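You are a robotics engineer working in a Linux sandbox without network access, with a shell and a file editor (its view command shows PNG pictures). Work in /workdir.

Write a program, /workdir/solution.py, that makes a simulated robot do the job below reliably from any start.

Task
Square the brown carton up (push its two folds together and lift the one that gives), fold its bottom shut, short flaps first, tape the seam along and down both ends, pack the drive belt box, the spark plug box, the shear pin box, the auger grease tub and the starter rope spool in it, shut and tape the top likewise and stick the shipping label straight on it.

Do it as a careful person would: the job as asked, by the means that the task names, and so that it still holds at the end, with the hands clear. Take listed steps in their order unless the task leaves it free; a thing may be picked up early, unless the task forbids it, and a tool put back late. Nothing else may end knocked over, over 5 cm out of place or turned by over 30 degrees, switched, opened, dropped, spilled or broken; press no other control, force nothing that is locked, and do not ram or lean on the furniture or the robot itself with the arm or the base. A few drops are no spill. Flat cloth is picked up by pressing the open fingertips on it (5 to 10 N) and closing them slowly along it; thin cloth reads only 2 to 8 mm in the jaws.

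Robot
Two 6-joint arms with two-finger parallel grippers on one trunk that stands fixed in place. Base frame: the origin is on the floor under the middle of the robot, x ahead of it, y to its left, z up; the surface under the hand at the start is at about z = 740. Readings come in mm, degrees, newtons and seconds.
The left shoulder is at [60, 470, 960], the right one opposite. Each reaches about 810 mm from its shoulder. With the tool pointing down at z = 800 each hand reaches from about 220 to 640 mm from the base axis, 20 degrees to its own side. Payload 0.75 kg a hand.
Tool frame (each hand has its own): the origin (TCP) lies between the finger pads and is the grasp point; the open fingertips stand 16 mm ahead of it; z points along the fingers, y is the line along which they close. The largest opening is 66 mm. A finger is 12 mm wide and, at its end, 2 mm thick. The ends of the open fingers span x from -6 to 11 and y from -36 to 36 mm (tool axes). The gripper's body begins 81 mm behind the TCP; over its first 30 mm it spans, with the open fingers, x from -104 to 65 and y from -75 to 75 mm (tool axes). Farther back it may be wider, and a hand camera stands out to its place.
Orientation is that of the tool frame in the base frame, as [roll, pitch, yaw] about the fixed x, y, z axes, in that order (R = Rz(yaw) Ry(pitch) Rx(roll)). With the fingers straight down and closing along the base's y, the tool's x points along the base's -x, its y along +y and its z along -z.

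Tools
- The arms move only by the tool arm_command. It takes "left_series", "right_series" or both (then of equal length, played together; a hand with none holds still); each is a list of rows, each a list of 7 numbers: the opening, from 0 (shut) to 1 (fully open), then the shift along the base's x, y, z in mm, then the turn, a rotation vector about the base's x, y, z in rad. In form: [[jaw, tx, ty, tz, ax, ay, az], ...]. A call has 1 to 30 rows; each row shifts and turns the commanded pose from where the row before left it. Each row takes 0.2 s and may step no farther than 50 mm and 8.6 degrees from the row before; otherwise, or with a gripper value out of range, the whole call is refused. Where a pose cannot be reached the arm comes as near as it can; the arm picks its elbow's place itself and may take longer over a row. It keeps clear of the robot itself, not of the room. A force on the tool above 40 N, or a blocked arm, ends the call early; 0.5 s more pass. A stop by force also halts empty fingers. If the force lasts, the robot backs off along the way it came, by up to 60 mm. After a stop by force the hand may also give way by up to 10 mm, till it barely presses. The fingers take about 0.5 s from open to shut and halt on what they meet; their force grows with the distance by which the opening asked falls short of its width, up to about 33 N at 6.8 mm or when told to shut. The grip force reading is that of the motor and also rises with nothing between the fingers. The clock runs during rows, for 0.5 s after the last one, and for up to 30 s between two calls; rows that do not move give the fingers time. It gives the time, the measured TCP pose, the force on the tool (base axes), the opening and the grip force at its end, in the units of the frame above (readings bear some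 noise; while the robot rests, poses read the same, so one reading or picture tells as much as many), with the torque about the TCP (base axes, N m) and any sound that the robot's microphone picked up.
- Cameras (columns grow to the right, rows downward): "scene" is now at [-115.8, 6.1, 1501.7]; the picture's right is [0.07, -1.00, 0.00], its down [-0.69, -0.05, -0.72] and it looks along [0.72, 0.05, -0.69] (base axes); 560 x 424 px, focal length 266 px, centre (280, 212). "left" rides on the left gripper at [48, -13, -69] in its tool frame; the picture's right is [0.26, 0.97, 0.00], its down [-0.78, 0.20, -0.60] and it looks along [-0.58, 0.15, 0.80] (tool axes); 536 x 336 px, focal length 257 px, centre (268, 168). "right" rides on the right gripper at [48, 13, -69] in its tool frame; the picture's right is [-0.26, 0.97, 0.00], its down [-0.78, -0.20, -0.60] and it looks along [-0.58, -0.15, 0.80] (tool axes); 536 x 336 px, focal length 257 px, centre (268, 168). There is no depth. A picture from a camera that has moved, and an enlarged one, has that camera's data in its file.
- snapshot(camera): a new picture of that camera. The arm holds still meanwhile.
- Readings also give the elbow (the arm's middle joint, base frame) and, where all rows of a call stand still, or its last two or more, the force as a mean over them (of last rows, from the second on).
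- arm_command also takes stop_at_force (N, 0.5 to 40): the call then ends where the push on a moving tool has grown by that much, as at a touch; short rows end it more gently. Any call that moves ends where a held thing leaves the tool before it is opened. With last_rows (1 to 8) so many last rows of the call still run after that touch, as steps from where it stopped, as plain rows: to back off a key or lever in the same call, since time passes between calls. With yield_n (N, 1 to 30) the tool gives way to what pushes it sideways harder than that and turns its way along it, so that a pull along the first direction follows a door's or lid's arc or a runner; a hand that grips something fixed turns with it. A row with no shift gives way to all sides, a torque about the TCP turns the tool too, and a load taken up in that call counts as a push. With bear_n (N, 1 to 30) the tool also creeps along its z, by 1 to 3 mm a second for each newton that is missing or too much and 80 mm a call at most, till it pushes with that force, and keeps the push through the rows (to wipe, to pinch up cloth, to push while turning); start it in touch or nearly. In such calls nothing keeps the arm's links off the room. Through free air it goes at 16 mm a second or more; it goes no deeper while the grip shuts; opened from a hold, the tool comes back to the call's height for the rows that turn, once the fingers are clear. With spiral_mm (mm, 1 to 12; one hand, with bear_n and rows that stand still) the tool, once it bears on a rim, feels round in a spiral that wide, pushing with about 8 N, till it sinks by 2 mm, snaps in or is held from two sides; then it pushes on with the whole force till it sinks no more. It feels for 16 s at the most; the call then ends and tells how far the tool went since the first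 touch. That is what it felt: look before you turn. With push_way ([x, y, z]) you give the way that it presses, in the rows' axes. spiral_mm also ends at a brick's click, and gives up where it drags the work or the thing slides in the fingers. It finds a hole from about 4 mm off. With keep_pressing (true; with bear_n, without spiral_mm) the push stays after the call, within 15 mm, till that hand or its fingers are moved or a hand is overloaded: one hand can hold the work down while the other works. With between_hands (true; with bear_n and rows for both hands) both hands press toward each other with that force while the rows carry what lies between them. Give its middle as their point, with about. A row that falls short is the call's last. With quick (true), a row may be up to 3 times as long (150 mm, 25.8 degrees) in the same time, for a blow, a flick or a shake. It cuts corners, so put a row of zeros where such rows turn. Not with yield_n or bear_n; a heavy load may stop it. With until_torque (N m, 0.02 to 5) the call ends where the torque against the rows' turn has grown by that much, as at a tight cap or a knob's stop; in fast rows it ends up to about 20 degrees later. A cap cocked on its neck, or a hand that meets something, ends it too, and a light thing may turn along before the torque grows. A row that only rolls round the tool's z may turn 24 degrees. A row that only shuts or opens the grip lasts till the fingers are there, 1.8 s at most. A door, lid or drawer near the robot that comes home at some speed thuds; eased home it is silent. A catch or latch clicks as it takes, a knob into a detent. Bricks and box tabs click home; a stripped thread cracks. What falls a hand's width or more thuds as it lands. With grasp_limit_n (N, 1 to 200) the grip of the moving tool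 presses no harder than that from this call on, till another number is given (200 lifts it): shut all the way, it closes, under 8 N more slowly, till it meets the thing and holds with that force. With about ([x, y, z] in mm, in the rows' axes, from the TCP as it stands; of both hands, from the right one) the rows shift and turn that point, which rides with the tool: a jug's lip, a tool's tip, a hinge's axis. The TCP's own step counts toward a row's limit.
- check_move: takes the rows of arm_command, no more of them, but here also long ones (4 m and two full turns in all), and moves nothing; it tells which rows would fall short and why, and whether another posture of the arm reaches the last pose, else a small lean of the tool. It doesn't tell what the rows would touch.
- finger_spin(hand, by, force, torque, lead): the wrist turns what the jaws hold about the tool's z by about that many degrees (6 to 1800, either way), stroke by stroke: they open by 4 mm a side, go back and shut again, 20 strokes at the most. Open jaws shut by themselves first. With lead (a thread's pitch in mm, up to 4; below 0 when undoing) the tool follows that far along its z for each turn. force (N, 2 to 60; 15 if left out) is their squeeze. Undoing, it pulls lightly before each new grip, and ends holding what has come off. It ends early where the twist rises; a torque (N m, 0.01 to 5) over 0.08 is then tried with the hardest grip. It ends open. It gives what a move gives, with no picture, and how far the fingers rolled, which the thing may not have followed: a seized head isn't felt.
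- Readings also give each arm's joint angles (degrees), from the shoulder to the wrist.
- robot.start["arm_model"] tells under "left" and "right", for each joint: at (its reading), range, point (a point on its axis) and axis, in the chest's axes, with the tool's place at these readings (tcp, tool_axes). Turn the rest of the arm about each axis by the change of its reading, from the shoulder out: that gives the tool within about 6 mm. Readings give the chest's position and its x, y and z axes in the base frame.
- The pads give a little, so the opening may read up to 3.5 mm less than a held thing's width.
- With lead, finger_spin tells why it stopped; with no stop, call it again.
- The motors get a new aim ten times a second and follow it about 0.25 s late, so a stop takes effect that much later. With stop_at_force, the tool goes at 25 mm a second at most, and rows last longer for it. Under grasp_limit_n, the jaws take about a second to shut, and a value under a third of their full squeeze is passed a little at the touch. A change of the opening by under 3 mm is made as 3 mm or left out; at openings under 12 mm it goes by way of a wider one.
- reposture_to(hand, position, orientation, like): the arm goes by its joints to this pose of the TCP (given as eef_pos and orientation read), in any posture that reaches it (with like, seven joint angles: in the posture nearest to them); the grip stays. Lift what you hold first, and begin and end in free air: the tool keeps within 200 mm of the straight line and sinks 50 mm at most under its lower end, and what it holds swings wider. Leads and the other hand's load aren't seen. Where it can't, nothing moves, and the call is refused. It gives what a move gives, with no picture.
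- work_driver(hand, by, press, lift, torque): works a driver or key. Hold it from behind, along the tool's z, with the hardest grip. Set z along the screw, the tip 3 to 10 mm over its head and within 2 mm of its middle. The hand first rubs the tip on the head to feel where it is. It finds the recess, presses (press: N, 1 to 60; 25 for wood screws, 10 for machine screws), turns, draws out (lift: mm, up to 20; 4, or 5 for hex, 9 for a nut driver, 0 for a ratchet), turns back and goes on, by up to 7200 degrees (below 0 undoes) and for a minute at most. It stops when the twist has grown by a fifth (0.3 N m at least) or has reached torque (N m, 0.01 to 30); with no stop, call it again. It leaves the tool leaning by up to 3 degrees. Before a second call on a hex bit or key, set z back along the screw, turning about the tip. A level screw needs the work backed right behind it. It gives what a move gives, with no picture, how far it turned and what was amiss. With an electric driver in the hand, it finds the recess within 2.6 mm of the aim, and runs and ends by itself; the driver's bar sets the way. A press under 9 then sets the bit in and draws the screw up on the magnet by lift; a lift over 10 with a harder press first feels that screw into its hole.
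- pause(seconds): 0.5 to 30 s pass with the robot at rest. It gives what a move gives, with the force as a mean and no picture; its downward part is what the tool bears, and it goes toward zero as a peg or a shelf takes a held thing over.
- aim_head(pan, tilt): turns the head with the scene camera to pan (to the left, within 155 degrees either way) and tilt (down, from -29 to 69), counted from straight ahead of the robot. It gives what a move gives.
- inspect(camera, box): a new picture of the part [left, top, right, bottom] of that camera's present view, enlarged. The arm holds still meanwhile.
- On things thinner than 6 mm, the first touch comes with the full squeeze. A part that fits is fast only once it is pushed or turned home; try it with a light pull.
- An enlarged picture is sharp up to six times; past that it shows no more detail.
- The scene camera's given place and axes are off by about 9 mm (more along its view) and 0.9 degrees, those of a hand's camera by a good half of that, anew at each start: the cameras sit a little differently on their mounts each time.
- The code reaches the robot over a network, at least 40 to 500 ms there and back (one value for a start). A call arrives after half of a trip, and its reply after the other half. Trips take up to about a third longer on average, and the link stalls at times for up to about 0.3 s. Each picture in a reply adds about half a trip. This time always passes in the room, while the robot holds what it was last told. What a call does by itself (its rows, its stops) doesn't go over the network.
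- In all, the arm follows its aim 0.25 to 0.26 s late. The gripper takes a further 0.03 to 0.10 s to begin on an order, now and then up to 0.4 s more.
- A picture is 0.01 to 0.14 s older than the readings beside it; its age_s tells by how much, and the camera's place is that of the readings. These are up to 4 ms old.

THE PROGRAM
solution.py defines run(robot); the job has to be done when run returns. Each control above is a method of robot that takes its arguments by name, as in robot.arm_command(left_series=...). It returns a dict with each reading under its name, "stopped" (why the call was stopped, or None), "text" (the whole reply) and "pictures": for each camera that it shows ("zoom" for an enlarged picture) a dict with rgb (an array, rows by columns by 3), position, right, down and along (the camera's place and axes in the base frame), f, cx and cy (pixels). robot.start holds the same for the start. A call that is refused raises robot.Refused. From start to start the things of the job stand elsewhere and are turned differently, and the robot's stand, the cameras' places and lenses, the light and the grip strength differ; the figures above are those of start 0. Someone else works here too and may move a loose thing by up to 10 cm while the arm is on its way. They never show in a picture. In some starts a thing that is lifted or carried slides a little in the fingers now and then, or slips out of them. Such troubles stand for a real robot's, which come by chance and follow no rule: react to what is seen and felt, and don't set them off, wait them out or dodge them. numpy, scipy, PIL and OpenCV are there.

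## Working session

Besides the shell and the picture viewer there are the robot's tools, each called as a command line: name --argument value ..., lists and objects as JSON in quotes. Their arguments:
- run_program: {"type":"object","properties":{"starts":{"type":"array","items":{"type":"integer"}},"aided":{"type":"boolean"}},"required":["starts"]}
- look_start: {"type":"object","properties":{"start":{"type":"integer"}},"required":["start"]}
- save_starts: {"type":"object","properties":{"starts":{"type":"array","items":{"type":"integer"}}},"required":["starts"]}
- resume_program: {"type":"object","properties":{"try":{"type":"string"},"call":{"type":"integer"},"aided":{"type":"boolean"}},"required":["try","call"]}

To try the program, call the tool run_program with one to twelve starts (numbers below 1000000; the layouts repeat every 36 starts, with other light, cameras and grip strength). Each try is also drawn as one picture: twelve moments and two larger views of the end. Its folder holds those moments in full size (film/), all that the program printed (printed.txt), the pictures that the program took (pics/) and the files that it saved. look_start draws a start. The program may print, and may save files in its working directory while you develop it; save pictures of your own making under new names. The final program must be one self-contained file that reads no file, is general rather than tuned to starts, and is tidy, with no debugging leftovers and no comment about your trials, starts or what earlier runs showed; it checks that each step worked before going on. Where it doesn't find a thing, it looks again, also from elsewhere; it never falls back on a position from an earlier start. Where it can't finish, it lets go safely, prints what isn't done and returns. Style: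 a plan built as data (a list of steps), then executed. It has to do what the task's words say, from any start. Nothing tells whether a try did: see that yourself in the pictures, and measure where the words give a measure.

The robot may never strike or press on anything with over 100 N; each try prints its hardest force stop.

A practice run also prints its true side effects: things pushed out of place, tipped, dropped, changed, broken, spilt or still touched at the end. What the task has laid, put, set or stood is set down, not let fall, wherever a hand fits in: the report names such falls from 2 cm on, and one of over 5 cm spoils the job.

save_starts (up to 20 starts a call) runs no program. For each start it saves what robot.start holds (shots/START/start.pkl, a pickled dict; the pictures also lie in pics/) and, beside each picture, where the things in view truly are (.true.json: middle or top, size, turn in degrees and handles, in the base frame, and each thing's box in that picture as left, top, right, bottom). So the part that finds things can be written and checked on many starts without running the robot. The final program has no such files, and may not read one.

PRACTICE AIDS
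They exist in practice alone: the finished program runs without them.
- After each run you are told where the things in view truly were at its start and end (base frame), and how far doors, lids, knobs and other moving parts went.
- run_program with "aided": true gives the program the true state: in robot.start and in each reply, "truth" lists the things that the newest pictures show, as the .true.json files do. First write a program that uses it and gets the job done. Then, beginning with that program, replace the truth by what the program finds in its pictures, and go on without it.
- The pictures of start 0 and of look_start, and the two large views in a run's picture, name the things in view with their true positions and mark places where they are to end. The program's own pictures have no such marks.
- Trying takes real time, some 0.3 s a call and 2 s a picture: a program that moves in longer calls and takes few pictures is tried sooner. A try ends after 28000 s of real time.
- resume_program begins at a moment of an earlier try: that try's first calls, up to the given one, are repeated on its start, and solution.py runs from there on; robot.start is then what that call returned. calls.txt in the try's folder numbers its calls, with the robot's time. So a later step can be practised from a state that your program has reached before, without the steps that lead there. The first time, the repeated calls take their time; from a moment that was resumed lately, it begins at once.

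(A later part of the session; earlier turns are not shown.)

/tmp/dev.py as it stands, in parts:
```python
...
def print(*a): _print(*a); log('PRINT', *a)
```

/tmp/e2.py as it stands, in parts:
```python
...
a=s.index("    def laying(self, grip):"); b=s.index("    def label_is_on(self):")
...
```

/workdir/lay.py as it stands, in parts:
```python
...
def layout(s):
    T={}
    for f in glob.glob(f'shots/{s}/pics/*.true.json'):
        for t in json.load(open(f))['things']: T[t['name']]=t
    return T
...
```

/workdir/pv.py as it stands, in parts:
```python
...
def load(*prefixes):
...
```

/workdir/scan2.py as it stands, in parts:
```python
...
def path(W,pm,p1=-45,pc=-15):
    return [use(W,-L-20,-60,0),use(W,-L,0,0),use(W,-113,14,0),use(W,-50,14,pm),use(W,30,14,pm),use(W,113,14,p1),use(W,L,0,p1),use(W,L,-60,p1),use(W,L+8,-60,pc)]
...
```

```bash
cd /workdir; sed -n 400,760p s2/g_job.py
```

```text
        variants = []
        for hand, side, share in itertools.product(HANDS, SHORT_SIDES, (1, 0.5)):
            flaps = [carton.at(carton.rim.toward(goal, t)).flap(side, carton.flaps[side]) for t in np.linspace(0, share, 7)]
            options = []
            for lean in (0, -20, 20):
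                path = [flap @ tip_pose(45 * Z, axes(leaning(X, lean), Y)) for flap in flaps]
                options += both_rolls(30 * (1 - share) + 0.2 * abs(lean), from_above(path, 60))
            variants.append({hand: options})
        (hand, path), = self.approach_to(carton, variants, 50).items()
        rig.move({hand: path[1]}, step=15)
        rig.grip({hand: 0})
        rig.move({hand: path[2:-1]}, step=15)
        rig.settle({hand: path[-2]})
        rig.grip({hand: 30})
        rig.move({hand: path[-1]})
        self.stand_back_and_look(carton.at(path[-2] @ path[1].inv() @ carton.rim))

    def push_by_corners(self, goal):
        """Both hands take two opposite corners between their fingers.

        With the gun in the right, the left pushes one corner alone, and turns farther, as the carton then lags behind.
        """
        carton, alone = self.carton, self.holds_gun()
        goal = goal.turned(Z, 0.25 * alone * wrap(goal.yaw - carton.rim.yaw))
        depth = 65 if carton.rim.p[2] > UPRIGHT + 30 else 45
        shift, spin = goal.p - carton.rim.p, np.radians(wrap(goal.yaw - carton.rim.yaw))
        variants = []
        for share, corner in itertools.product((1, 0.6), grid((-1, 1), (-1, 1))):
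            steps = [carton.at(carton.rim.toward(goal, t)) for t in np.linspace(0, share, 5)]
            lever = steps[2].rim.R @ vec(*(HALF * corner), 0)
            wobble = alone * abs(np.cross(lever, shift)[2] - 105 ** 2 * spin) / (length(shift) + 1)
            if lever @ (shift if alone else -Y) > 0 or wobble > 70:
                continue
            variants.append({hand: [option for lean in (45, 33, 22, 58) for option in both_rolls(
                25 * (1 - share) + 0.1 * abs(lean - 45) + 0.3 * wobble,
                [on_corner(carton, own, depth - 50, 55, lean), on_corner(carton, own, depth, 25, lean),
                 *(on_corner(step, own, depth, 0, lean) for step in steps),
                 on_corner(steps[-1], own, depth, 25, lean), on_corner(steps[-1], own, depth - 50, 55, lean)])]
                for hand, own in zip(HANDS, [corner] if alone else [corner, -corner])})
        paths = self.approach_to(carton, variants, OPENING, touched=[])
        self.move_through(paths, 1, step=20)
        self.rig.settle({hand: path[1] for hand, path in paths.items()})
        self.move_through(paths, slice(2, -2), step=10)
        self.move_through(paths, slice(-2, None), step=20)
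        self.stand_back_and_look(carton.at(paths['left'][-3] @ paths['left'][2].inv() @ carton.rim))

    def is_upright(self):
        return self.carton.stands and self.carton.rim.p[2] < UPRIGHT + 15

    def turn_over(self):
        """Both hands clamp two opposite corners and roll the carton about the diagonal between them."""
        rig, carton, depth = self.rig, self.carton, 82
        start = carton.rim @ level(0, 0, -depth, -azimuth(HALF))
        end = level(*TURNING_PLACE[:2], UPRIGHT - WALL + depth + 1, TURNING_PLACE[2])
        top = Pose([*end.p[:2], TABLE + 200], end.R)
        keys = [(start.shifted(70 * Z), 0, 40, 60), (start, 0, 40, 25), (start, 0, 40, 0),
                (start.shifted(40 * Z), 0, 40, 0), (top, 0, 30, 0), *((top, roll, 0, 0) for roll in range(0, 181, 30)),
                (end.shifted(40 * Z), 180, -28, 0), (end, 180, -28, 0),
                (end.shifted(15 * Z), 180, -28, 40), (end.shifted(120 * Z), 180, -28, 70)]
        signs = {'left': 1, 'right': -1}

        def clamp(hand, way, frame, roll, tilt, gap):
            out, tilt = signs[hand] * X, min(tilt, 22) if hand == 'left' else tilt
            point = signs[hand] * vec(length(HALF) - 31 + gap, 11.7, 0)
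            grip = tip_pose(point, axes(leaning(-out, 90 - tilt), np.cross(out, Z)))
            return frame @ Pose(0 * Z, turn(X, way * roll)) @ grip

        variants = [{hand: [(0, [clamp(hand, way, *key) for key in keys])] for hand in HANDS} for way in (1, -1)]
        paths = self.approach_to(self.carton, variants, OPENING, touched=[])
        self.move_through(paths, 1, step=20)
        rig.settle({hand: path[1] for hand, path in paths.items()})
        self.move_through(paths, 2, step=8)

        def carry(i, deeper, **how):
            inward = {hand: -signs[hand] * keys[i][0].R[:, 0] for hand in HANDS}
            goals = {h: paths[h][i].shifted(deeper * inward[h]) for h in HANDS}
            rig.move(goals, push={h: 12 * inward[h] for h in HANDS}, **how)
            return np.mean([(rig.pose(h).p - paths[h][i].p) @ inward[h] for h in HANDS])

        deeper = 0
        for _ in range(3):
            before, deeper = deeper, carry(2, deeper, rest=3)
            if deeper - before < 1.5:
                break
        if deeper > 16:
            raise Stuck('the hands find no hold on the corners')
        for i in range(3, len(keys) - 2):
            carry(i, deeper, step=14)
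        self.move_through(paths, -2, step=8)
        self.move_through(paths, -1)
        turned = carton.at(end @ Pose(0 * Z, turn(X, 180)) @ start.inv() @ carton.rim).from_other_end()
        self.stand_back_and_look(turned.at(level(*turned.rim.p[:2], UPRIGHT, turned.rim.yaw)).facing_left())

    # -------------------------------------------- the flaps

    def reach_for_flaps(self, sides, keys, face, edgewise):
        """Brings each hand to one of two opposite flaps, and gives their paths through the keys that lie ahead of them."""
        carton = self.carton
        carton.shear = 90
        first = face * min(face * carton.flaps[list(sides)])
        keys = [(first - face * 18, 108, keys[0][2]), (first - face * 18, 60, keys[0][2]),
                *itertools.dropwhile(lambda key: face * key[0] < face * first, keys)]
        variant = {hand: [option for sway in (0, -5, 5, -10, 10, -20, 20) for option in both_rolls(
            0.2 * abs(sway), [on_flap(carton, side, key, face, sway, edgewise) for key in keys])[:2 - edgewise]]
            for hand, side in zip(HANDS, sides)}
        return self.approach_to(carton, [variant], 0, carton.panels(without=sides)), [face * key[0] for key in keys]

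    def bend_flaps(self, sides, keys, face, edgewise, hold, rest):
        """Leads two flaps through some keys and holds them at the farthest for some seconds, so that their creases set."""
        paths, angles = self.reach_for_flaps(sides, keys, face, edgewise)
        farthest = np.argmax(angles) + 1
        self.carton.flaps[list(sides)] = rest
        self.move_through(paths, slice(1, farthest), step=12)
        self.rig.wait(hold)
        self.move_through(paths, slice(farthest, None), step=15)
        self.stand_back_and_look(self.carton)

    def long_flaps_are_spread(self):
        return self.carton.flaps[list(LONG_SIDES)].max() < -9

    def spread_long_flaps(self):
        """Makes room between them for the gripper."""
        keys = [(-10, 55, 25), (-25, 52, 25), (-45, 50, 25), (-20, 60, 25), (-10, 110, 25)]
        self.bend_flaps((3, 1), keys, -1, True, 3, -17)

    def short_flaps_are_in(self):
        return self.carton.flaps[list(SHORT_SIDES)].min() > 33

    def fold_short_flaps_in(self):
        """Between the long flaps, still standing, they wedge the walls square."""
        keys = [(0, 60, 15), (30, 58, 15), (60, 58, 15), (90, 52, 15), (100, 47, 15), (60, 55, 22), (15, 105, 22)]
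        self.bend_flaps(SHORT_SIDES, keys, 1, False, 1, 50)

    def short_flaps_stay_down(self):
        return self.carton.flaps[list(SHORT_SIDES)].min() > 76

    def crease_short_flaps(self):
        """Bends them well past level, so that they stay down and the long flaps can pass over their edges."""
        keys = [(0, 60, 15), (35, 58, 15), (70, 55, 15), (100, 55, 15), (120, 55, 8), (135, 55, 3), (149, 55, 0),
                (130, 50, 5), (90, 45, 15), (20, 100, 15)]
        self.bend_flaps(SHORT_SIDES, keys, 1, True, 9, 87)

    def long_flaps_are_folded(self):
        return self.carton.flaps[list(LONG_SIDES)].min() > 38

    def fold_long_flaps(self):
        keys = [(0, 55, 45), (15, 55, 45), (30, 55, 45), (45, 52, 45), (60, 50, 45), (75, 48, 42), (94, 48, 42),
                (40, 60, 45), (10, 110, 45)]
        self.bend_flaps((3, 1), keys, 1, False, 5, 53)

    # -------------------------------------------- the tape

    def holds_gun(self):
        return self.gun.grip is not None

    def gun_is_back(self):
        return self.gun.taken_at is None

    @staticmethod
    def drooping(grip, angles):
        """The tool's way while the gun's head rests on the bench and its handle swings in the jaws."""
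        return [grip.shifted(190 * (grip.R[:, 0] * (1 - cos(angle)) + Z * sin(angle))) for angle in angles]

    def take_gun(self):
        """Lifts the handle in an eased grip, so that it swings until its end bears on the palm, then grips it hard."""
        rig, arm = self.rig, self.rig.arms['right']
        self.find(self.gun)
        options = []
        for skew in (0, -4, 4, -8, 8, -12, 12, -16, 16):
            grip = (self.gun.pose @ ON_HANDLE).turned(Z, skew)
            options.append((0.5 * abs(skew), [grip.shifted(80 * Z), grip, *self.drooping(grip, (10, 20, 30, 40, 50, 60))]))
        path = self.approach_to(self.gun, [{'right': options}], 50, enough=6)['right']
        rig.move({'right': path[1]}, step=15)
        rig.settle({'right': path[1]}, 1.5)
        rig.grip({'right': 0})
        if not 14 < rig.width('right') < 28:
            rig.grip({'right': 50})
            raise Stuck('the jaws have missed the handle')
        self.gun.pose, self.gun.taken_at, self.gun.grip = None, self.gun.taken_at or path[1], GUN_GRIP
        arm.load, arm.held = 4.5, placed(GUN_GRIP.inv(), GUN_BALLS)
        rig.limit_grip('right', 12)
        try:
            rig.move({'right': path[2:]}, step=15, rest=2)
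        finally:
            rig.limit_grip('right', 200)
        rig.move({'right': path[-1].shifted(80 * Z)})
        self.park('right')
        self.find_gun_in_hand()

    def put_gun_back(self):
        if not self.holds_gun():
            self.take_gun()
        rig, arm, grip = self.rig, self.rig.arms['right'], self.gun.taken_at
        arc = self.drooping(grip, (55, 40, 30, 20, 10, 0))
        rig.travel({'right': inverse('right', arc[0].shifted(80 * Z), 1)}, self.obstacles())
        rig.move({'right': arc[:4]}, step=15)
        arm.load = 2.0
        rig.move({'right': arc[4:]}, step=10)
        rig.grip({'right': 50})
        self.gun.pose, self.gun.taken_at, self.gun.grip = grip @ ON_HANDLE.inv(), None, None
        arm.unload()
        rig.move({'right': grip.shifted(110 * Z)})
        self.park('right')
        self.find(self.gun)

    def rolling(self, x, z, lean):
        """The tool's pose for the roller's middle at (x, z) over the seam; the handle leans back by so much."""
        gun = Pose([x, -2, z], np.column_stack([-Z, -X, Y]) @ turn(Z, -lean))
        return self.carton.rim @ gun @ self.gun.grip

    def roll(self, poses, stroke):
        """Takes the gun through a stroke, steering its roller back where a push bends it off.

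        Gives the number of rips heard before the roller bears on the top: tape is drawn off only once its end has taken.
        """
        rig, grip, along = self.rig, self.gun.grip, self.carton.rim.R[:, 0]
        drift, rips, rig.sounds = 0 * Z, [], ''
        for gun, (*_, ahead, down) in zip(poses, stroke):
            if down:
                rips.append(rig.sounds.count('rip'))
            if not ahead:
                rig.move({'right': gun @ grip}, step=12)
                drift = 0 * Z
                continue
            rig.move({'right': gun.shifted(-drift) @ grip}, step=5, push={'right': ahead * along - down * Z}, rest=1)
            normal, miss = Z if down else along, (rig.pose('right') @ grip.inv()).p - gun.p
            drift = drift + 0.6 * (miss - normal * (miss @ normal))
        return rips[0]

    def is_taped(self, part):
        return part in self.carton.taped

    def tape(self, part):
        """The left hand holds the carton down while the right rolls on the tape's start or its finish."""
        if not self.holds_gun():
            self.take_gun()
        self.find_gun_in_hand()
        rig, carton, rim, stroke = self.rig, self.carton, self.carton.rim, STROKES[part]
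        if part == 'start':
            holds = [(0.2 * abs(lean - 30), [rim @ tip_pose(vec(45, 0, z), axes(leaning(-X, lean), Y)) for z in (85, 3)])
                     for lean in (30, 20, 40)]
        else:
            holds = [(0.1 * abs(lean - 50), [(rim @ tip_pose(vec(-30, -55, z), R)).backed(back)
                                             for z, back in ((45, 50), (20, 0), (4, 0))])
                     for lean in (50, 38, 62) for way in (145, 125, 105, 90)
                     for R in [axes(leaning(heading(way), lean), heading(way + 90))]]
        rolls = [(0.5 * abs(more), [self.rolling(x, z, lean + more) for x, z, lean, *_ in stroke])
                 for more in (0, -4, 4, -8, 8)]
        openings = {'left': OPENING if part == 'start' else 0, 'right': 0}
        choice = rig.choose([{'left': [option for hold in holds for option in both_rolls(*hold)], 'right': rolls}],
                            self.obstacles(carton), carton.panels(without=range(4)), openings, 10)
        hold = self.approach({'left': choice['left']}, openings, carton)['left']
        rig.move({'left': hold[1:]}, step=10)
        rig.bear_down('left', 25 if part == 'start' else 28)
        carton.flaps[:] = 90
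        strokes = [pose @ self.gun.grip.inv() for pose in self.approach({'right': choice['right']})['right']]
        self.find_gun_in_hand()
        rips_on_wall = self.roll(strokes, stroke)
        self.park('right')
        rig.move({'left': hold[-2::-1]}, step=15)
        self.stand_back_and_look(carton)
        if not self.tape_lies(part) or part == 'start' and rips_on_wall < 2:
            raise Stuck('the tape has not taken all along')
        self.carton.taped.append(part)
        self.carton.flaps[:] = 90

    # -------------------------------------------- the label

    def laying(self, grip):
        """Ways to set the hanging end of a label on the top, let the rest down after it and draw the fingers out."""
        def hinged(tool, angle, back=0, up=0):
            return tool.shifted(vec(99 * (1 - cos(angle)) - back, 0, 99 * sin(angle) + up))

        keys = [(36, 0, 40), (36,), (25,), (14,), (4,), (4, 0, 5), (4, 30, 5), (4, 60, 50)]
        return [(0.3 * abs(tilt - 20), [self.carton.rim @ place @ hinged(grip.turned(Y, tilt, PINCH), *key) for key in keys])
                for place in LABEL_PLACES for tilt in LABEL_TILTS]

    def peeling(self):
        """Ways to peel the label off, with the fingers askew or rolled, that let it be laid where the carton stands."""
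        options, blocks, panels = [], self.obstacles(self.carton), self.carton.blocks()
        for skew, roll in itertools.product((0, -12, 12, -24, 24), (0, 180)):
            grip = tip_pose(PINCH, axes(heading(skew), Z)).rolled(roll)
            lays = self.rig.ways('right', self.laying(grip), blocks, panels, 0, 12)
            for tilt in LABEL_TILTS if lays and lays[0].margin > 5 else ():
                path = [self.feeder.pose @ grip.turned(Y, tilt, PINCH).shifted(vec(x, 0, z))
                        for x, z in ((-43, 50), (-38, 3), (0, 0), (-3, 15), (-18, 110))]
                options.append((0.3 * abs(tilt - 20) + 0.3 * abs(skew) + lays[0].score, path))
        return options

    def can_be_labelled(self, *place):
        ways = self.rig.ways('right', self.peeling(), self.obstacles(self.feeder), self.feeder.blocks(), 24, 12)
        return bool(ways) and ways[0].score < -10 or self.is_at(*place)

    def holds_label(self):
        return self.feeder.grip is not None

    def take_label(self):
        """Pinches the end that stands out from the feeder, and peels the label off."""
        rig = self.rig
        self.find(self.feeder)
        path = self.approach_to(self.feeder, [{'right': self.peeling()}], 24)['right']
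        rig.move({'right': path[1]}, step=15)
        rig.settle({'right': path[1]})
        rig.move({'right': path[2]}, step=8)
        rig.grip({'right': 0})
        rig.move({'right': path[3]}, step=5)
        rig.move({'right': path[4]}, step=10)
        if self.label_waits('right'):
            raise Stuck('the jaws have missed the label')
        grip = self.feeder.pose.inv() @ path[2]
        self.feeder.grip = grip.turned(Y, -np.degrees(np.arctan(grip.R[0, 1] / grip.R[2, 1])), PINCH)
        rig.arms['right'].held = placed(self.feeder.grip.inv(), grid([40], (-35, 0, 35), (-50, 0), [8]))

    def show_label(self):
        """Lets the label hang straight down before the scene camera, to see how it sits in the jaws."""
        grip, options = self.feeder.grip, []
        for x, y in grid((300, 340, 380), (-240, -280, -200)):
            facing = heading(azimuth(self.cameras.scene.place.p - vec(x, y, 0)))
            hanging = Pose([x, y, TABLE + 150], np.column_stack([-Z, np.cross(Z, facing), facing]))
            options.append((0.02 * abs(x - 300) + 0.02 * abs(y + 240), [hanging @ grip]))
        self.approach(self.rig.choose([{'right': options}], self.obstacles(), [], {'right': 0}))
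        self.find_label_in_hand()

    def label_is_on(self):
        return self.label is not None

    def lay_label(self):
        rig = self.rig
        self.show_label()
        path = self.approach_to(self.carton, [{'right': self.laying(self.feeder.grip)}], 0)['right']
        rig.move({'right': path[1:5]}, step=6)
        rig.arms['right'].unload()
        rig.move({'right': path[5]}, jaws={'right': 12}, rest=4)
        rig.move({'right': path[6]}, step=5)
        rig.move({'right': path[7]}, step=10)
        self.stand_back_and_look(self.carton)
        self.label = self.find_label()

    def label_is_pressed(self):
        return 'label pressed' in self.done and abs(wrap(self.label.yaw, 180)) < 10

    def press_label(self):
        """Dabs the label down all over, from its middle outward."""
        label, dabs = self.carton.rim @ self.label, (0, 22, 44, -22, -44)
        points, options = [50 * Z, *(x * X for x in dabs), vec(dabs[-1], 0, 50)], []
        for lean in (0, -15, 15, -30, 30):
            options += both_rolls(0.2 * abs(lean), [label @ tip_pose(point, axes(leaning(X, lean), Y)) for point in points])
        (hand, path), = self.approach_to(self.carton, [{hand: options} for hand in HANDS], 44).items()
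        for pose in path[1:-1]:
            self.rig.move({hand: pose.shifted(8 * Z)}, step=15)
            self.rig.move({hand: pose}, step=4, push={hand: -9 * Z}, rest=3)
            self.rig.move({hand: pose.shifted(8 * Z)}, step=4)
        self.rig.move({hand: path[-1]})
        self.stand_back_and_look(self.carton)
        if self.find_label() is None:
            raise Stuck('the label has come off')
        self.done.add('label pressed')
```

```bash
cd /workdir; cat s2/h_plan.py; cat mock2.py; cat mockall.sh; cat mk.sh
```

```text
# ---------------------------------------------------------------- the plan

Step = namedtuple('Step', 'title do is_done arguments tries relies_on', defaults=((), 3, ()))


def after(first, *steps):
    """A step, and others that rely on it: it is checked again whenever one of those runs into trouble."""
    return [first, *(step._replace(relies_on=(first,)) for step in steps)]


def slide(purpose, place, within):
    return Step(f'slide the carton into reach {purpose}', Job.slide_to, Job.is_at, (place, within), 5)


def spread(end):
    return Step(f'spread the long {end} flaps', Job.spread_long_flaps, Job.long_flaps_are_spread)


def shut(end):
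    return [Step(f'fold the short {end} flaps down', Job.crease_short_flaps, Job.short_flaps_stay_down),
            Step(f'fold the long {end} flaps', Job.fold_long_flaps, Job.long_flaps_are_folded)]


def tape(end):
    return [*after(slide(f'to start taping its {end}', START_PLACE, 12),
                   Step('take the tape gun', Job.take_gun, Job.holds_gun),
                   Step(f'tape the {end} from one end', Job.tape, Job.is_taped, ('start',), 4)),
            *after(slide(f'to finish taping its {end}', FINISH_PLACE, 24),
                   Step(f'tape the {end} to the other end', Job.tape, Job.is_taped, ('finish',), 4)),
            Step('put the tape gun back', Job.put_gun_back, Job.gun_is_back)]


PLAN = [Step('calibrate the arms and cameras', Job.calibrate, Job.is_calibrated),
        Step('look over the bench', Job.find_everything, Job.knows_the_bench),
        Step('make room for the carton', Job.put_a_good_aside, Job.goods_are_at_hand, tries=14),
        *after(Step('draw the flat carton into reach', Job.drag_flat_carton, Job.lies_to_hand, tries=6),
               Step('square the carton up', Job.square_up, Job.is_squared)),
        Step('stand it bottom up', Job.stand_up, Job.stands),
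        *after(slide('to fold its bottom', FOLDING_PLACE, 16),
               Step('fold the short bottom flaps in', Job.fold_short_flaps_in, Job.short_flaps_are_in),
               spread('bottom'),
               *shut('bottom')),
        *tape('bottom'),
        Step('turn the carton over', Job.turn_over, Job.is_upright, relies_on=(slide('to turn it over', FINISH_PLACE, 24),)),
        *after(slide('to pack it', PACKING_PLACE, 14),
               spread('top'),
               *(Step(f'pack the {name}', Job.pack, Job.is_packed, (i,), 4) for i, (name, *_) in enumerate(GOODS)),
               *shut('top')),
        *tape('top'),
        *after(Step('slide the carton into reach to label it', Job.slide_to, Job.can_be_labelled, (LABELLING_PLACE, 15), 5),
               Step('take the label', Job.take_label, Job.holds_label)),
        Step('lay the label on the carton', Job.lay_label, Job.label_is_on),
        Step('press the label on', Job.press_label, Job.label_is_pressed)]


def attempt(title, action, *arguments):
    """Tells whether an action went through without trouble."""
    try:
        action(*arguments)
    except Stuck as trouble:
        print(f'Trouble as I {title}: {trouble}.')
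        return False
    return True


def carry_out(job, step):
    """Tries a step until its check holds; tells whether it does."""
    for _ in range(step.tries):
        if step.is_done(job, *step.arguments):
            return True
        if not attempt(step.title, step.do, job, *step.arguments):
            attempt('draw back', job.recover)
            for earlier in step.relies_on:
                if not step.is_done(job, *step.arguments):
                    carry_out(job, earlier)
    return step.is_done(job, *step.arguments)


def run(robot):
    job = Job(robot)
    for i, step in enumerate(PLAN):
        if not carry_out(job, step):
            attempt('let go', job.let_go)
            print('Not done:', '; '.join(step.title for step in PLAN[i:]))
            return
    print('The carton is packed, taped and labelled.')
"""kinematic dry run: python3 mock2.py starts..."""
import sys,pickle,os,time,subprocess
import numpy as np
from lay import layout
os.environ['O']='/tmp/mock_%d.py'%os.getpid(); subprocess.run(['./mk.sh',os.environ.get('OPT','dict()')]); src=open(os.environ['O']).read()
g={'MOCK':True,'__name__':'sol'}; exec(compile(src,os.environ['O'],'exec'),g); globals().update({k:v for k,v in g.items() if k[0]!='_' and k not in('print','time')})
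g['COMPLIANCE'][:]=0; g['FRICTION'][:]=0; g['SAG'][:]=0; g['FRICTION_GROWTH'][:]=0
g['PLAN'][:]=[p._replace(tries=p.tries if p.tries>5 else 2 if p.tries==5 else 1) for p in g['PLAN']]
import warnings; warnings.simplefilter('ignore')
def cal(s):
    for q in SURVEY_POSTURES: s.rig.travel(dict(zip(HANDS,np.array(q,float))),UNSEEN)
    s.rig.travel(dict.fromkeys(HANDS,HOME),UNSEEN); s.whole()
    c=s.rig.robot.T; c=true_carton({t['name']:t for t in c}).middle; x0=max(215,c[0]-175); y1=min(750,c[1]+752); s.bench=Block(Pose([(x0+800)/2,(y1-750)/2,TABLE]),(800-x0,y1+750,600))
g['Cameras0'].calibrate=cal
def m_everything(s):
    T=s.rig.T
    for t in (s.gun,s.feeder,*s.goods): t.pose=true_pose(s,t)
    C=true_carton(T); s.carton=Carton.lying(C.middle,C.rim.yaw); t=T['leaflet']; s.leaflet.pose=level(*t['centre'][:2],TABLE,t['yaw']+90)@Pose(-90*X)
    if os.environ.get('LOOK'): list(s.looks(s.gun,[]))
def m_find(s,t,views=()):
    t.packed=s.carton.holds(t.pose.p)
    if os.environ.get('LOOK') and t is s.goods[4] and s.carton.stands: list(s.looks(t,[]))
for n,f in dict(find_everything=m_everything,find=m_find,find_things=lambda s:0,check_place=lambda s,*a:Pose(0*Z),find_carton=lambda s:0,find_gun_in_hand=lambda s:0,tape_lies=lambda s,p:True,
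    label_waits=lambda s,h:False,find_label=lambda s:LABEL_PLACES[0],find_label_in_hand=lambda s:NOTHING,shows_in_carton=lambda s,x:True).items():
    old=getattr(Job,n); f.__name__=n; setattr(Job,n,f); PLAN[:]=[p._replace(do=f) if p.do is old else p for p in PLAN]
g['install']=lambda:0
def full_layout(k):
    T=layout(k); rng=np.random.default_rng(k)
    if os.path.exists(f'/workdir/truth/{k}.pkl'): return {'leaflet':dict(name='leaflet',centre=[[810,25],[800,-56],[755,132],[705,-132],[795,-60],[760,-44]][k]+[873],yaw=-90),**pickle.load(open(f'/workdir/truth/{k}.pkl','rb'))}
    t=T['brown carton inside']; y=np.radians(t['yaw']); c=vec(t['top'][0]-45*np.sin(y),t['top'][1]+45*np.cos(y),0)
    C=Carton.lying(c-75*heading(t['yaw']+180),t['yaw']+180)
    T={n:t for n,t in T.items() if 'carton' not in n}
    T['brown carton left wall']=dict(name='brown carton left wall',centre=C.wall(0)@(-50.5*Z),now=2)
    for s,n in enumerate(SIDE_NAMES):
        F=C.flap(s,0); T[f'brown carton {n} bottom flap']=dict(name=f'brown carton {n} bottom flap',now=0,pivot=F.p,centre=F@(38*Z),axis=F.R[:,0])
    if 'red tape gun' not in T:
        L=vec(*T['shipping label']['centre']); y=min(-430,L[1]-150) if L[0]<620 else -440
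        T['red tape gun']=dict(name='red tape gun',centre=[375,y,769],yaw=rng.uniform(-6,10),handles=[[0,0,0]])
    T.setdefault('leaflet',dict(name='leaflet',centre=[765,30,873],yaw=-90))
    for n,size,*_ in GOODS: T.setdefault(n,dict(name=n,centre=[300,540,740+size[2]/2],yaw=0,tilt=0))
    return T
class Robot:
    class Refused(Exception): pass
    def __init__(s,k):
        s.start=pickle.load(open(f'/workdir/shots/{k}/start.pkl','rb')); s.T=list(full_layout(k).values())
        s.q={h:np.delete(s.start[h+'_joint angles'],2) for h in HANDS}; s.w={h:66 for h in HANDS}; s.t=0
        s.pics=s.start['pictures']; s.start.update(s.reply())
    def reply(s,**k):
        r=dict(clock=s.t,text='',stopped=None,truth=s.T,pictures={},heard='rip')
        f=sys._getframe(); want=0
        while f:
            n=f.f_code.co_name
            if n in('transfer','set_down'): want=f.f_locals['good'].size[1]-2
            if n=='take_gun': want=20
            if n=='stand_up': want=2
            f=f.f_back
        for h in HANDS:
            P=forward(h,s.q[h])
            r.update({h+'_eef_pos':list(P.p),h+'_orientation':list(Rotation.from_matrix(P.R).as_euler('xyz',degrees=True)),h+'_joint angles':list(np.insert(s.q[h],2,0)),h+'_contact_force':[0,0,0],h+'_width':max(want,s.w[h]),h+'_finger_force':0})
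        r.update(k); return r
    def arm_command(s,**k):
        hs=[h for h in HANDS if h+'_series' in k]; n=len(k[hs[0]+'_series']); assert 0<n<=30
        for h in hs:
            P=forward(h,s.q[h])
            for r in k[h+'_series']:
                assert np.linalg.norm(r[1:4])<=50 and np.linalg.norm(r[4:])<=.1501
                P=Pose(P.p+r[1:4],from_rotvec(r[4:])@P.R); s.q[h]=s.q[h]+wrap(inverse(h,P,np.sign(s.q[h][4]))-s.q[h]); s.w[h]=66*r[0]
        s.t+=.8+.2*n; return s.reply()
    def reposture_to(s,hand,position,orientation,like):
        s.q[hand]=np.delete(like,2); s.t+=3; return s.reply()
    def pause(s,seconds): s.t+=seconds; return s.reply()
    def snapshot(s,camera): return s.reply(pictures={camera:s.pics[camera]})
    def inspect(s,camera,box): return s.reply(pictures={'zoom':s.pics[camera]})
    def aim_head(s,**k): return s.reply()
def why(rig,hand,options,blocks,touched=(),opening=66):
    best=None
    for cost,path in options:
        for bend in (1,-1):
            track=follow(hand,subdivide({hand:path},30,12)[hand],bend); f,b=rig.balls(hand,track,opening)
            sl=np.minimum(track-JOINT_LOW,JOINT_HIGH-track); i,j=np.unravel_index(sl.argmin(),sl.shape)
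            parts={f'q{j}@{i}/{len(track)}':sl.min()-1,'sing':(bend*track[:,4]).min()-12,'fing':clearance(f,blocks).min(),'bench':clearance(b,[BENCH]).min(),'body':clearance(b,blocks).min(),'touched':clearance(b,list(touched)).min(),'shoulder':clearance(b[:,:-8],[SHOULDERS[hand]]).min()}
            k=min(parts,key=parts.get)
            if k in('fing','body','touched') and (best is None or parts[k]>best[0]):
                bl=list(touched) if k=='touched' else blocks; B=f if k=='fing' else b
                D=np.array([x.distance(B[...,:3])-B[...,3] for x in bl]); a,i,j=np.unravel_index(D.argmin(),D.shape)
                parts[k+f' block[{I(bl[a].pose.p)}] step {i}/{len(track)} ball {j}/{B.shape[1]} [{I(B[i,j])}]']=parts.pop(k); k=min(parts,key=parts.get)
            if best is None or parts[k]>best[0]: best=round(float(parts[k]),1),k,cost,bend
    return best
choose=g['Rig0'].choose
def noted(s,*a,**k):
    try: c=choose(s,*a,**k)
    except Stuck:
        log('   why',sorted([[why(s,h,o,a[1],a[2],a[3][h])[:2] for h,o in v.items()] for v in a[0]],key=lambda r:-min(r)[0])[:3])
        raise
    log('   choice',{h:(round(w.margin),round(w.score),I(w.postures[0])) for h,w in c.items()}); return c
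g['Rig0'].choose=noted
if __name__=='__main__':
  for k in sys.argv[1:]:
    os.chdir('/workdir'); r=Robot(int(k)); os.makedirs(f'/tmp/mock/{k}',exist_ok=True); os.chdir(f'/tmp/mock/{k}'); open('log.txt','w').close(); t=time.time()
    print('--',k,flush=True); g['run'](r); print('   sim',round(r.t),'real',round(time.time()-t),flush=True)
#!/bin/bash
cd /workdir; (python3 mock2.py $(seq 0 17) > /tmp/m1.txt 2>&1 &  python3 mock2.py $(seq 18 35) > /tmp/m2.txt 2>&1; wait); cat /tmp/m1.txt /tmp/m2.txt | tr '\n' ' ' | sed 's/-- /\n/g' > /tmp/m.txt
grep -v "^[0-9]* ALL DONE" /tmp/m.txt | cut -c1-250; echo; echo done: $(grep -c "ALL DONE" /tmp/m.txt) label slides: $(grep -l "reach to label it" /tmp/mock/*/log.txt | xargs -I{} sh -c "grep -A1 'reach to label it' {} | tail -1" | grep -vc '^==')
#!/bin/bash
# [R=run dir prefix] mk.sh "dict(...)" : development build;  mk.sh final
cd /workdir
if [ "$1" = final ]; then cat s2/[a-h]_*.py > solution.py; else
{ cat s2/[a-h]_*.py; echo; echo "OPT = ${1:-dict()}"; cat s2/z_dev.py; [ -n "$X" ] && cat $X
if [ -n "$R" ]; then python3 -c "
import base64,zlib,glob
print('STATES =',repr(base64.b64encode(zlib.compress(open(glob.glob('runs/$R*/states.pkl')[0],'rb').read()))))"; fi; } > ${O:-solution.py}; fi
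python3 -c "import ast;ast.parse(open('${O:-solution.py}').read())"
```

```bash
cd /workdir; ls runs/097_start127/film; python3 - <<'E'
from PIL import Image
import glob
for s in (127,128,129):
    print(s,Image.open(f'runs/097_start{s}/film.png').size, len(glob.glob(f'runs/097_start{s}/pics/*.png')))
E
python3 - <<'E'
import sys; sys.path.insert(0,'/workdir')
from lay import layout
for k in range(36):
    T=layout(k)
    print(k, ' '.join(f"{n.split()[1]}({t['centre'][0]:.0f},{t['centre'][1]:.0f},{t.get('yaw',0):.0f})" for n,t in T.items() if n in ('drive belt box','spark plug box','shear pin box','auger grease tub','starter rope spool') and t['centre'][0]<285), 'MISSING',[n for n in ('drive belt box','spark plug box','shear pin box','auger grease tub','starter rope spool') if n not in T])
E
```

```text
00_0s.png
01_60s.png
02_88s.png
03_142s.png
04_213s.png
05_330s.png
06_460s.png
07_674s.png
08_796s.png
09_990s.png
10_1163s.png
11_1428s.png
127 (1280, 1000) 149
128 (1280, 1000) 145
129 (1280, 1000) 147
0  MISSING []
1  MISSING []
2 plug(261,391,124) MISSING []
3  MISSING []
4 grease(277,198,-98) MISSING []
5 rope(230,234,-158) MISSING []
6  MISSING []
7 plug(276,212,24) MISSING []
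8 belt(281,197,-164) grease(283,70,80) MISSING []
9 grease(246,317,63) MISSING []
10 plug(242,304,118) MISSING []
11  MISSING []
12  MISSING []
13 plug(280,248,13) MISSING []
14 grease(260,204,137) MISSING []
15 pin(264,106,-53) MISSING []
16 rope(279,186,127) MISSING []
17  MISSING []
18 belt(271,302,99) pin(218,47,82) MISSING []
19  MISSING []
20 rope(272,270,84) MISSING []
21 rope(222,149,144) MISSING []
22  MISSING []
23 belt(260,209,-97) MISSING []
24 rope(234,183,106) MISSING []
25 pin(258,322,-16) MISSING []
26 grease(280,129,131) MISSING []
27  MISSING []
28 pin(232,370,-44) MISSING []
29  MISSING []
30  MISSING []
31 plug(263,361,-37) pin(247,209,-67) MISSING []
32 plug(261,371,17) pin(270,267,174) grease(283,198,-79) MISSING []
33  MISSING []
34  MISSING []
35  MISSING []
```

View /workdir/runs/097_start127/film.png

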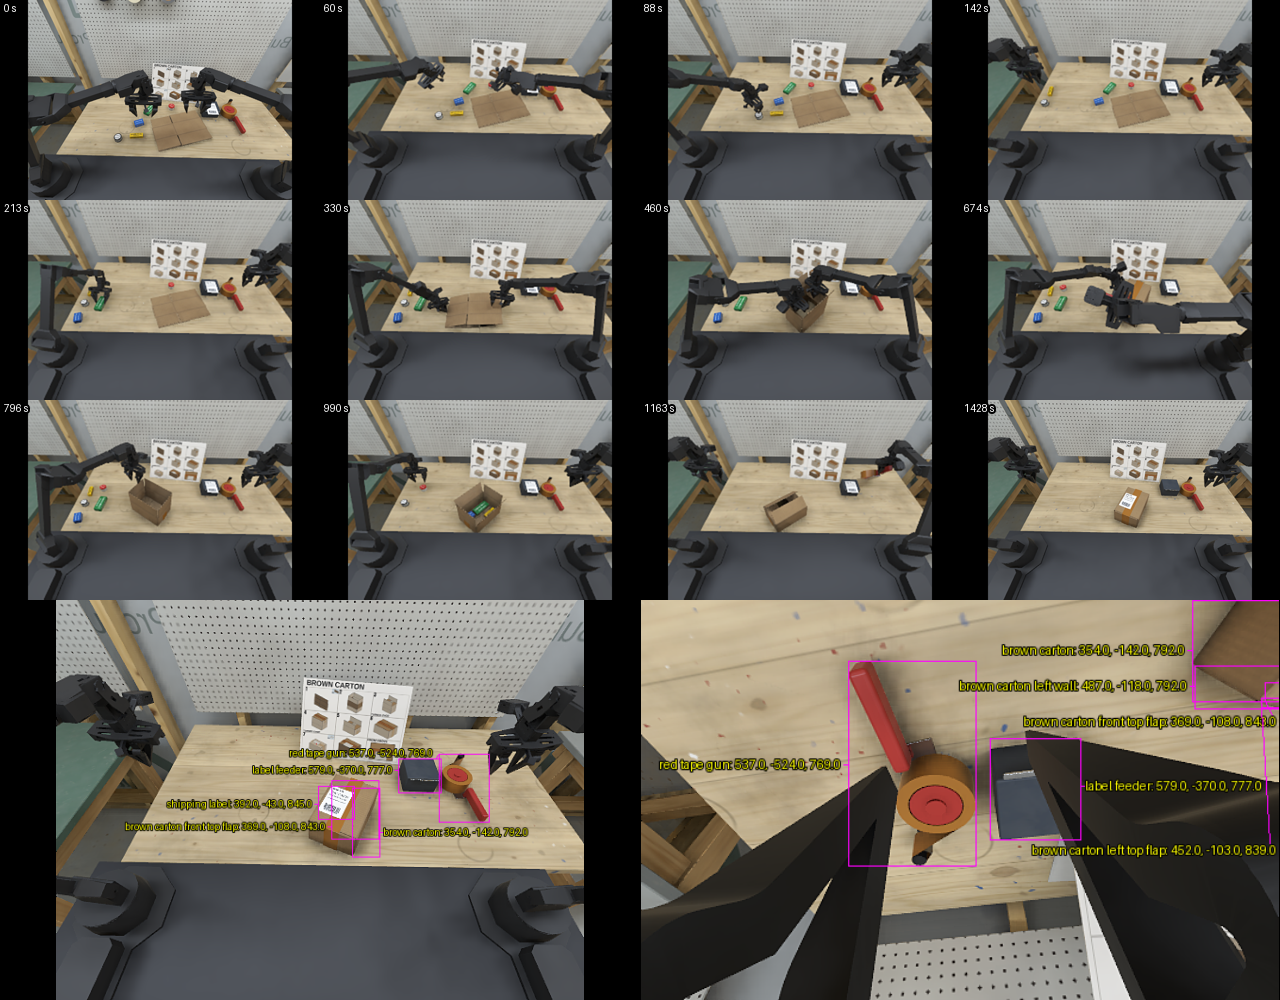

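```bash
cd /workdir; cat > tz.py <<'E'
"""tz.py RUN... : for unaided runs, the zooms with radius 130 on the carton (tape checks, label) and the last packed view"""
import sys,glob,json
from PIL import Image, ImageDraw
import numpy as np
rows=[]
for r in sys.argv[1:]:
  for d in sorted(glob.glob(f'runs/{r}*')):
    fs=sorted(glob.glob(d+'/pics/*_zoom.png'),key=lambda f:int(f.split('/')[-1].split('_')[0]))
    info=[(f,int(f.split('/')[-1].split('_')[0]),json.load(open(f[:-3]+'json'))) for f in fs]
    if not rows and '-v' in sys.argv: print(info[-1][2])
    rows.append((d,info))
    print(d,[(n,round(j.get('f',0))) for f,n,j in info[-60:]] if '-v' in sys.argv else '')
E
python3 - <<'E'
import json,glob
fs=sorted(glob.glob('/workdir/runs/097_start127/pics/*_zoom.json'),key=lambda f:int(f.split('/')[-1].split('_')[0]))
print(json.load(open(fs[-1])))
print([(int(f.split('/')[-1].split('_')[0]),round(json.load(open(f))['f'])) for f in fs])
E
```

```text
{'position': [-124.0, -0.1, 1489.4], 'right': [-0.0016, -1.0, 0.0], 'down': [-0.7877, 0.0012, -0.616], 'along': [0.616, -0.001, -0.7877], 'f': 1327.3, 'cx': 151.0, 'cy': 195.0, 'age_s': 0.03}
[(4, 1230), (5, 1230), (6, 1230), (7, 1230), (8, 1445), (9, 1445), (10, 1445), (11, 1440), (49, 1024), (50, 812), (51, 814), (52, 814), (71, 812), (72, 814), (73, 814), (94, 812), (95, 814), (97, 814), (121, 812), (122, 814), (123, 814), (145, 812), (146, 814), (147, 814), (170, 812), (171, 814), (172, 814), (194, 812), (195, 814), (196, 814), (200, 1023), (207, 985), (209, 988), (233, 931), (237, 925), (247, 867), (250, 862), (255, 862), (259, 867), (265, 867), (267, 867), (273, 867), (275, 867), (281, 867), (285, 862), (292, 867), (293, 1211), (295, 1216), (306, 1098), (307, 1106), (311, 867), (317, 1284), (334, 867), (335, 1202), (339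, 862), (344, 903), (345, 1098), (347, 898), (353, 1131), (374, 898), (375, 1243), (383, 1204), (392, 896), (418, 963), (421, 955), (429, 931), (431, 925), (437, 925), (438, 1641), (460, 925), (461, 1651), (462, 1651), (488, 925), (489, 1651), (490, 1605), (511, 925), (512, 1605), (513, 1651), (529, 925), (530, 1583), (531, 1641), (552, 925), (553, 1541), (556, 925), (561, 925), (565, 925), (570, 925), (572, 925), (577, 925), (578, 1204), (580, 1216), (589, 1101), (590, 1111), (593, 931), (599, 1388), (616, 931), (617, 1283), (620, 925), (625, 960), (626, 1098), (628, 954), (635, 1230), (656, 954), (657, 1327), (664, 1216), (665, 1651), (667, 1651), (678, 1651), (681, 954), (687, 954), (688, 1327), (690, 954), (708, 954), (709, 1327)]
```

```bash
cd /workdir; cat > tz.py <<'E'
"""tz.py RUN... : for unaided runs, the tape checks (4 or more), the last packed view and the last label view, a row per run"""
import sys,glob,json
from PIL import Image, ImageDraw
rows=[]
for r in sys.argv[1:]:
  for d in sorted(glob.glob(f'runs/{r}*')):
    fs=sorted(glob.glob(d+'/pics/*_zoom.png'),key=lambda f:int(f.split('/')[-1].split('_')[0]))
    info=[(f,int(f.split('/')[-1].split('_')[0]),json.load(open(f[:-3]+'json'))['f']) for f in fs]
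    pairs=[(b,b[2]/a[2]) for a,b in zip(info,info[1:]) if b[1]-a[1]<=2 and a[2]<1050 and b[1]>150]
    tape=[b for b,k in pairs if 1.33<k<1.52]
    packed=[b for b,k in pairs if 1.6<k<1.9]
    rows.append((d,tape[:-2]+packed[-1:]+tape[-1:]))
w,h=300,227
n=max(len(r[1]) for r in rows)
W=Image.new('RGB',(w*n,h*len(rows)))
for i,(d,r) in enumerate(rows):
    for j,(f,k,_) in enumerate(r):
        im=Image.open(f).convert('RGB').resize((w,h),Image.LANCZOS); ImageDraw.Draw(im).text((2,2),f'{d[-3:]} #{k}',fill=(255,0,255)); W.paste(im,(w*j,h*i))
W.save('/tmp/a.png')
E
python3 tz.py 097_start127 097_start128 097_start129
```

```text
(no output)
```

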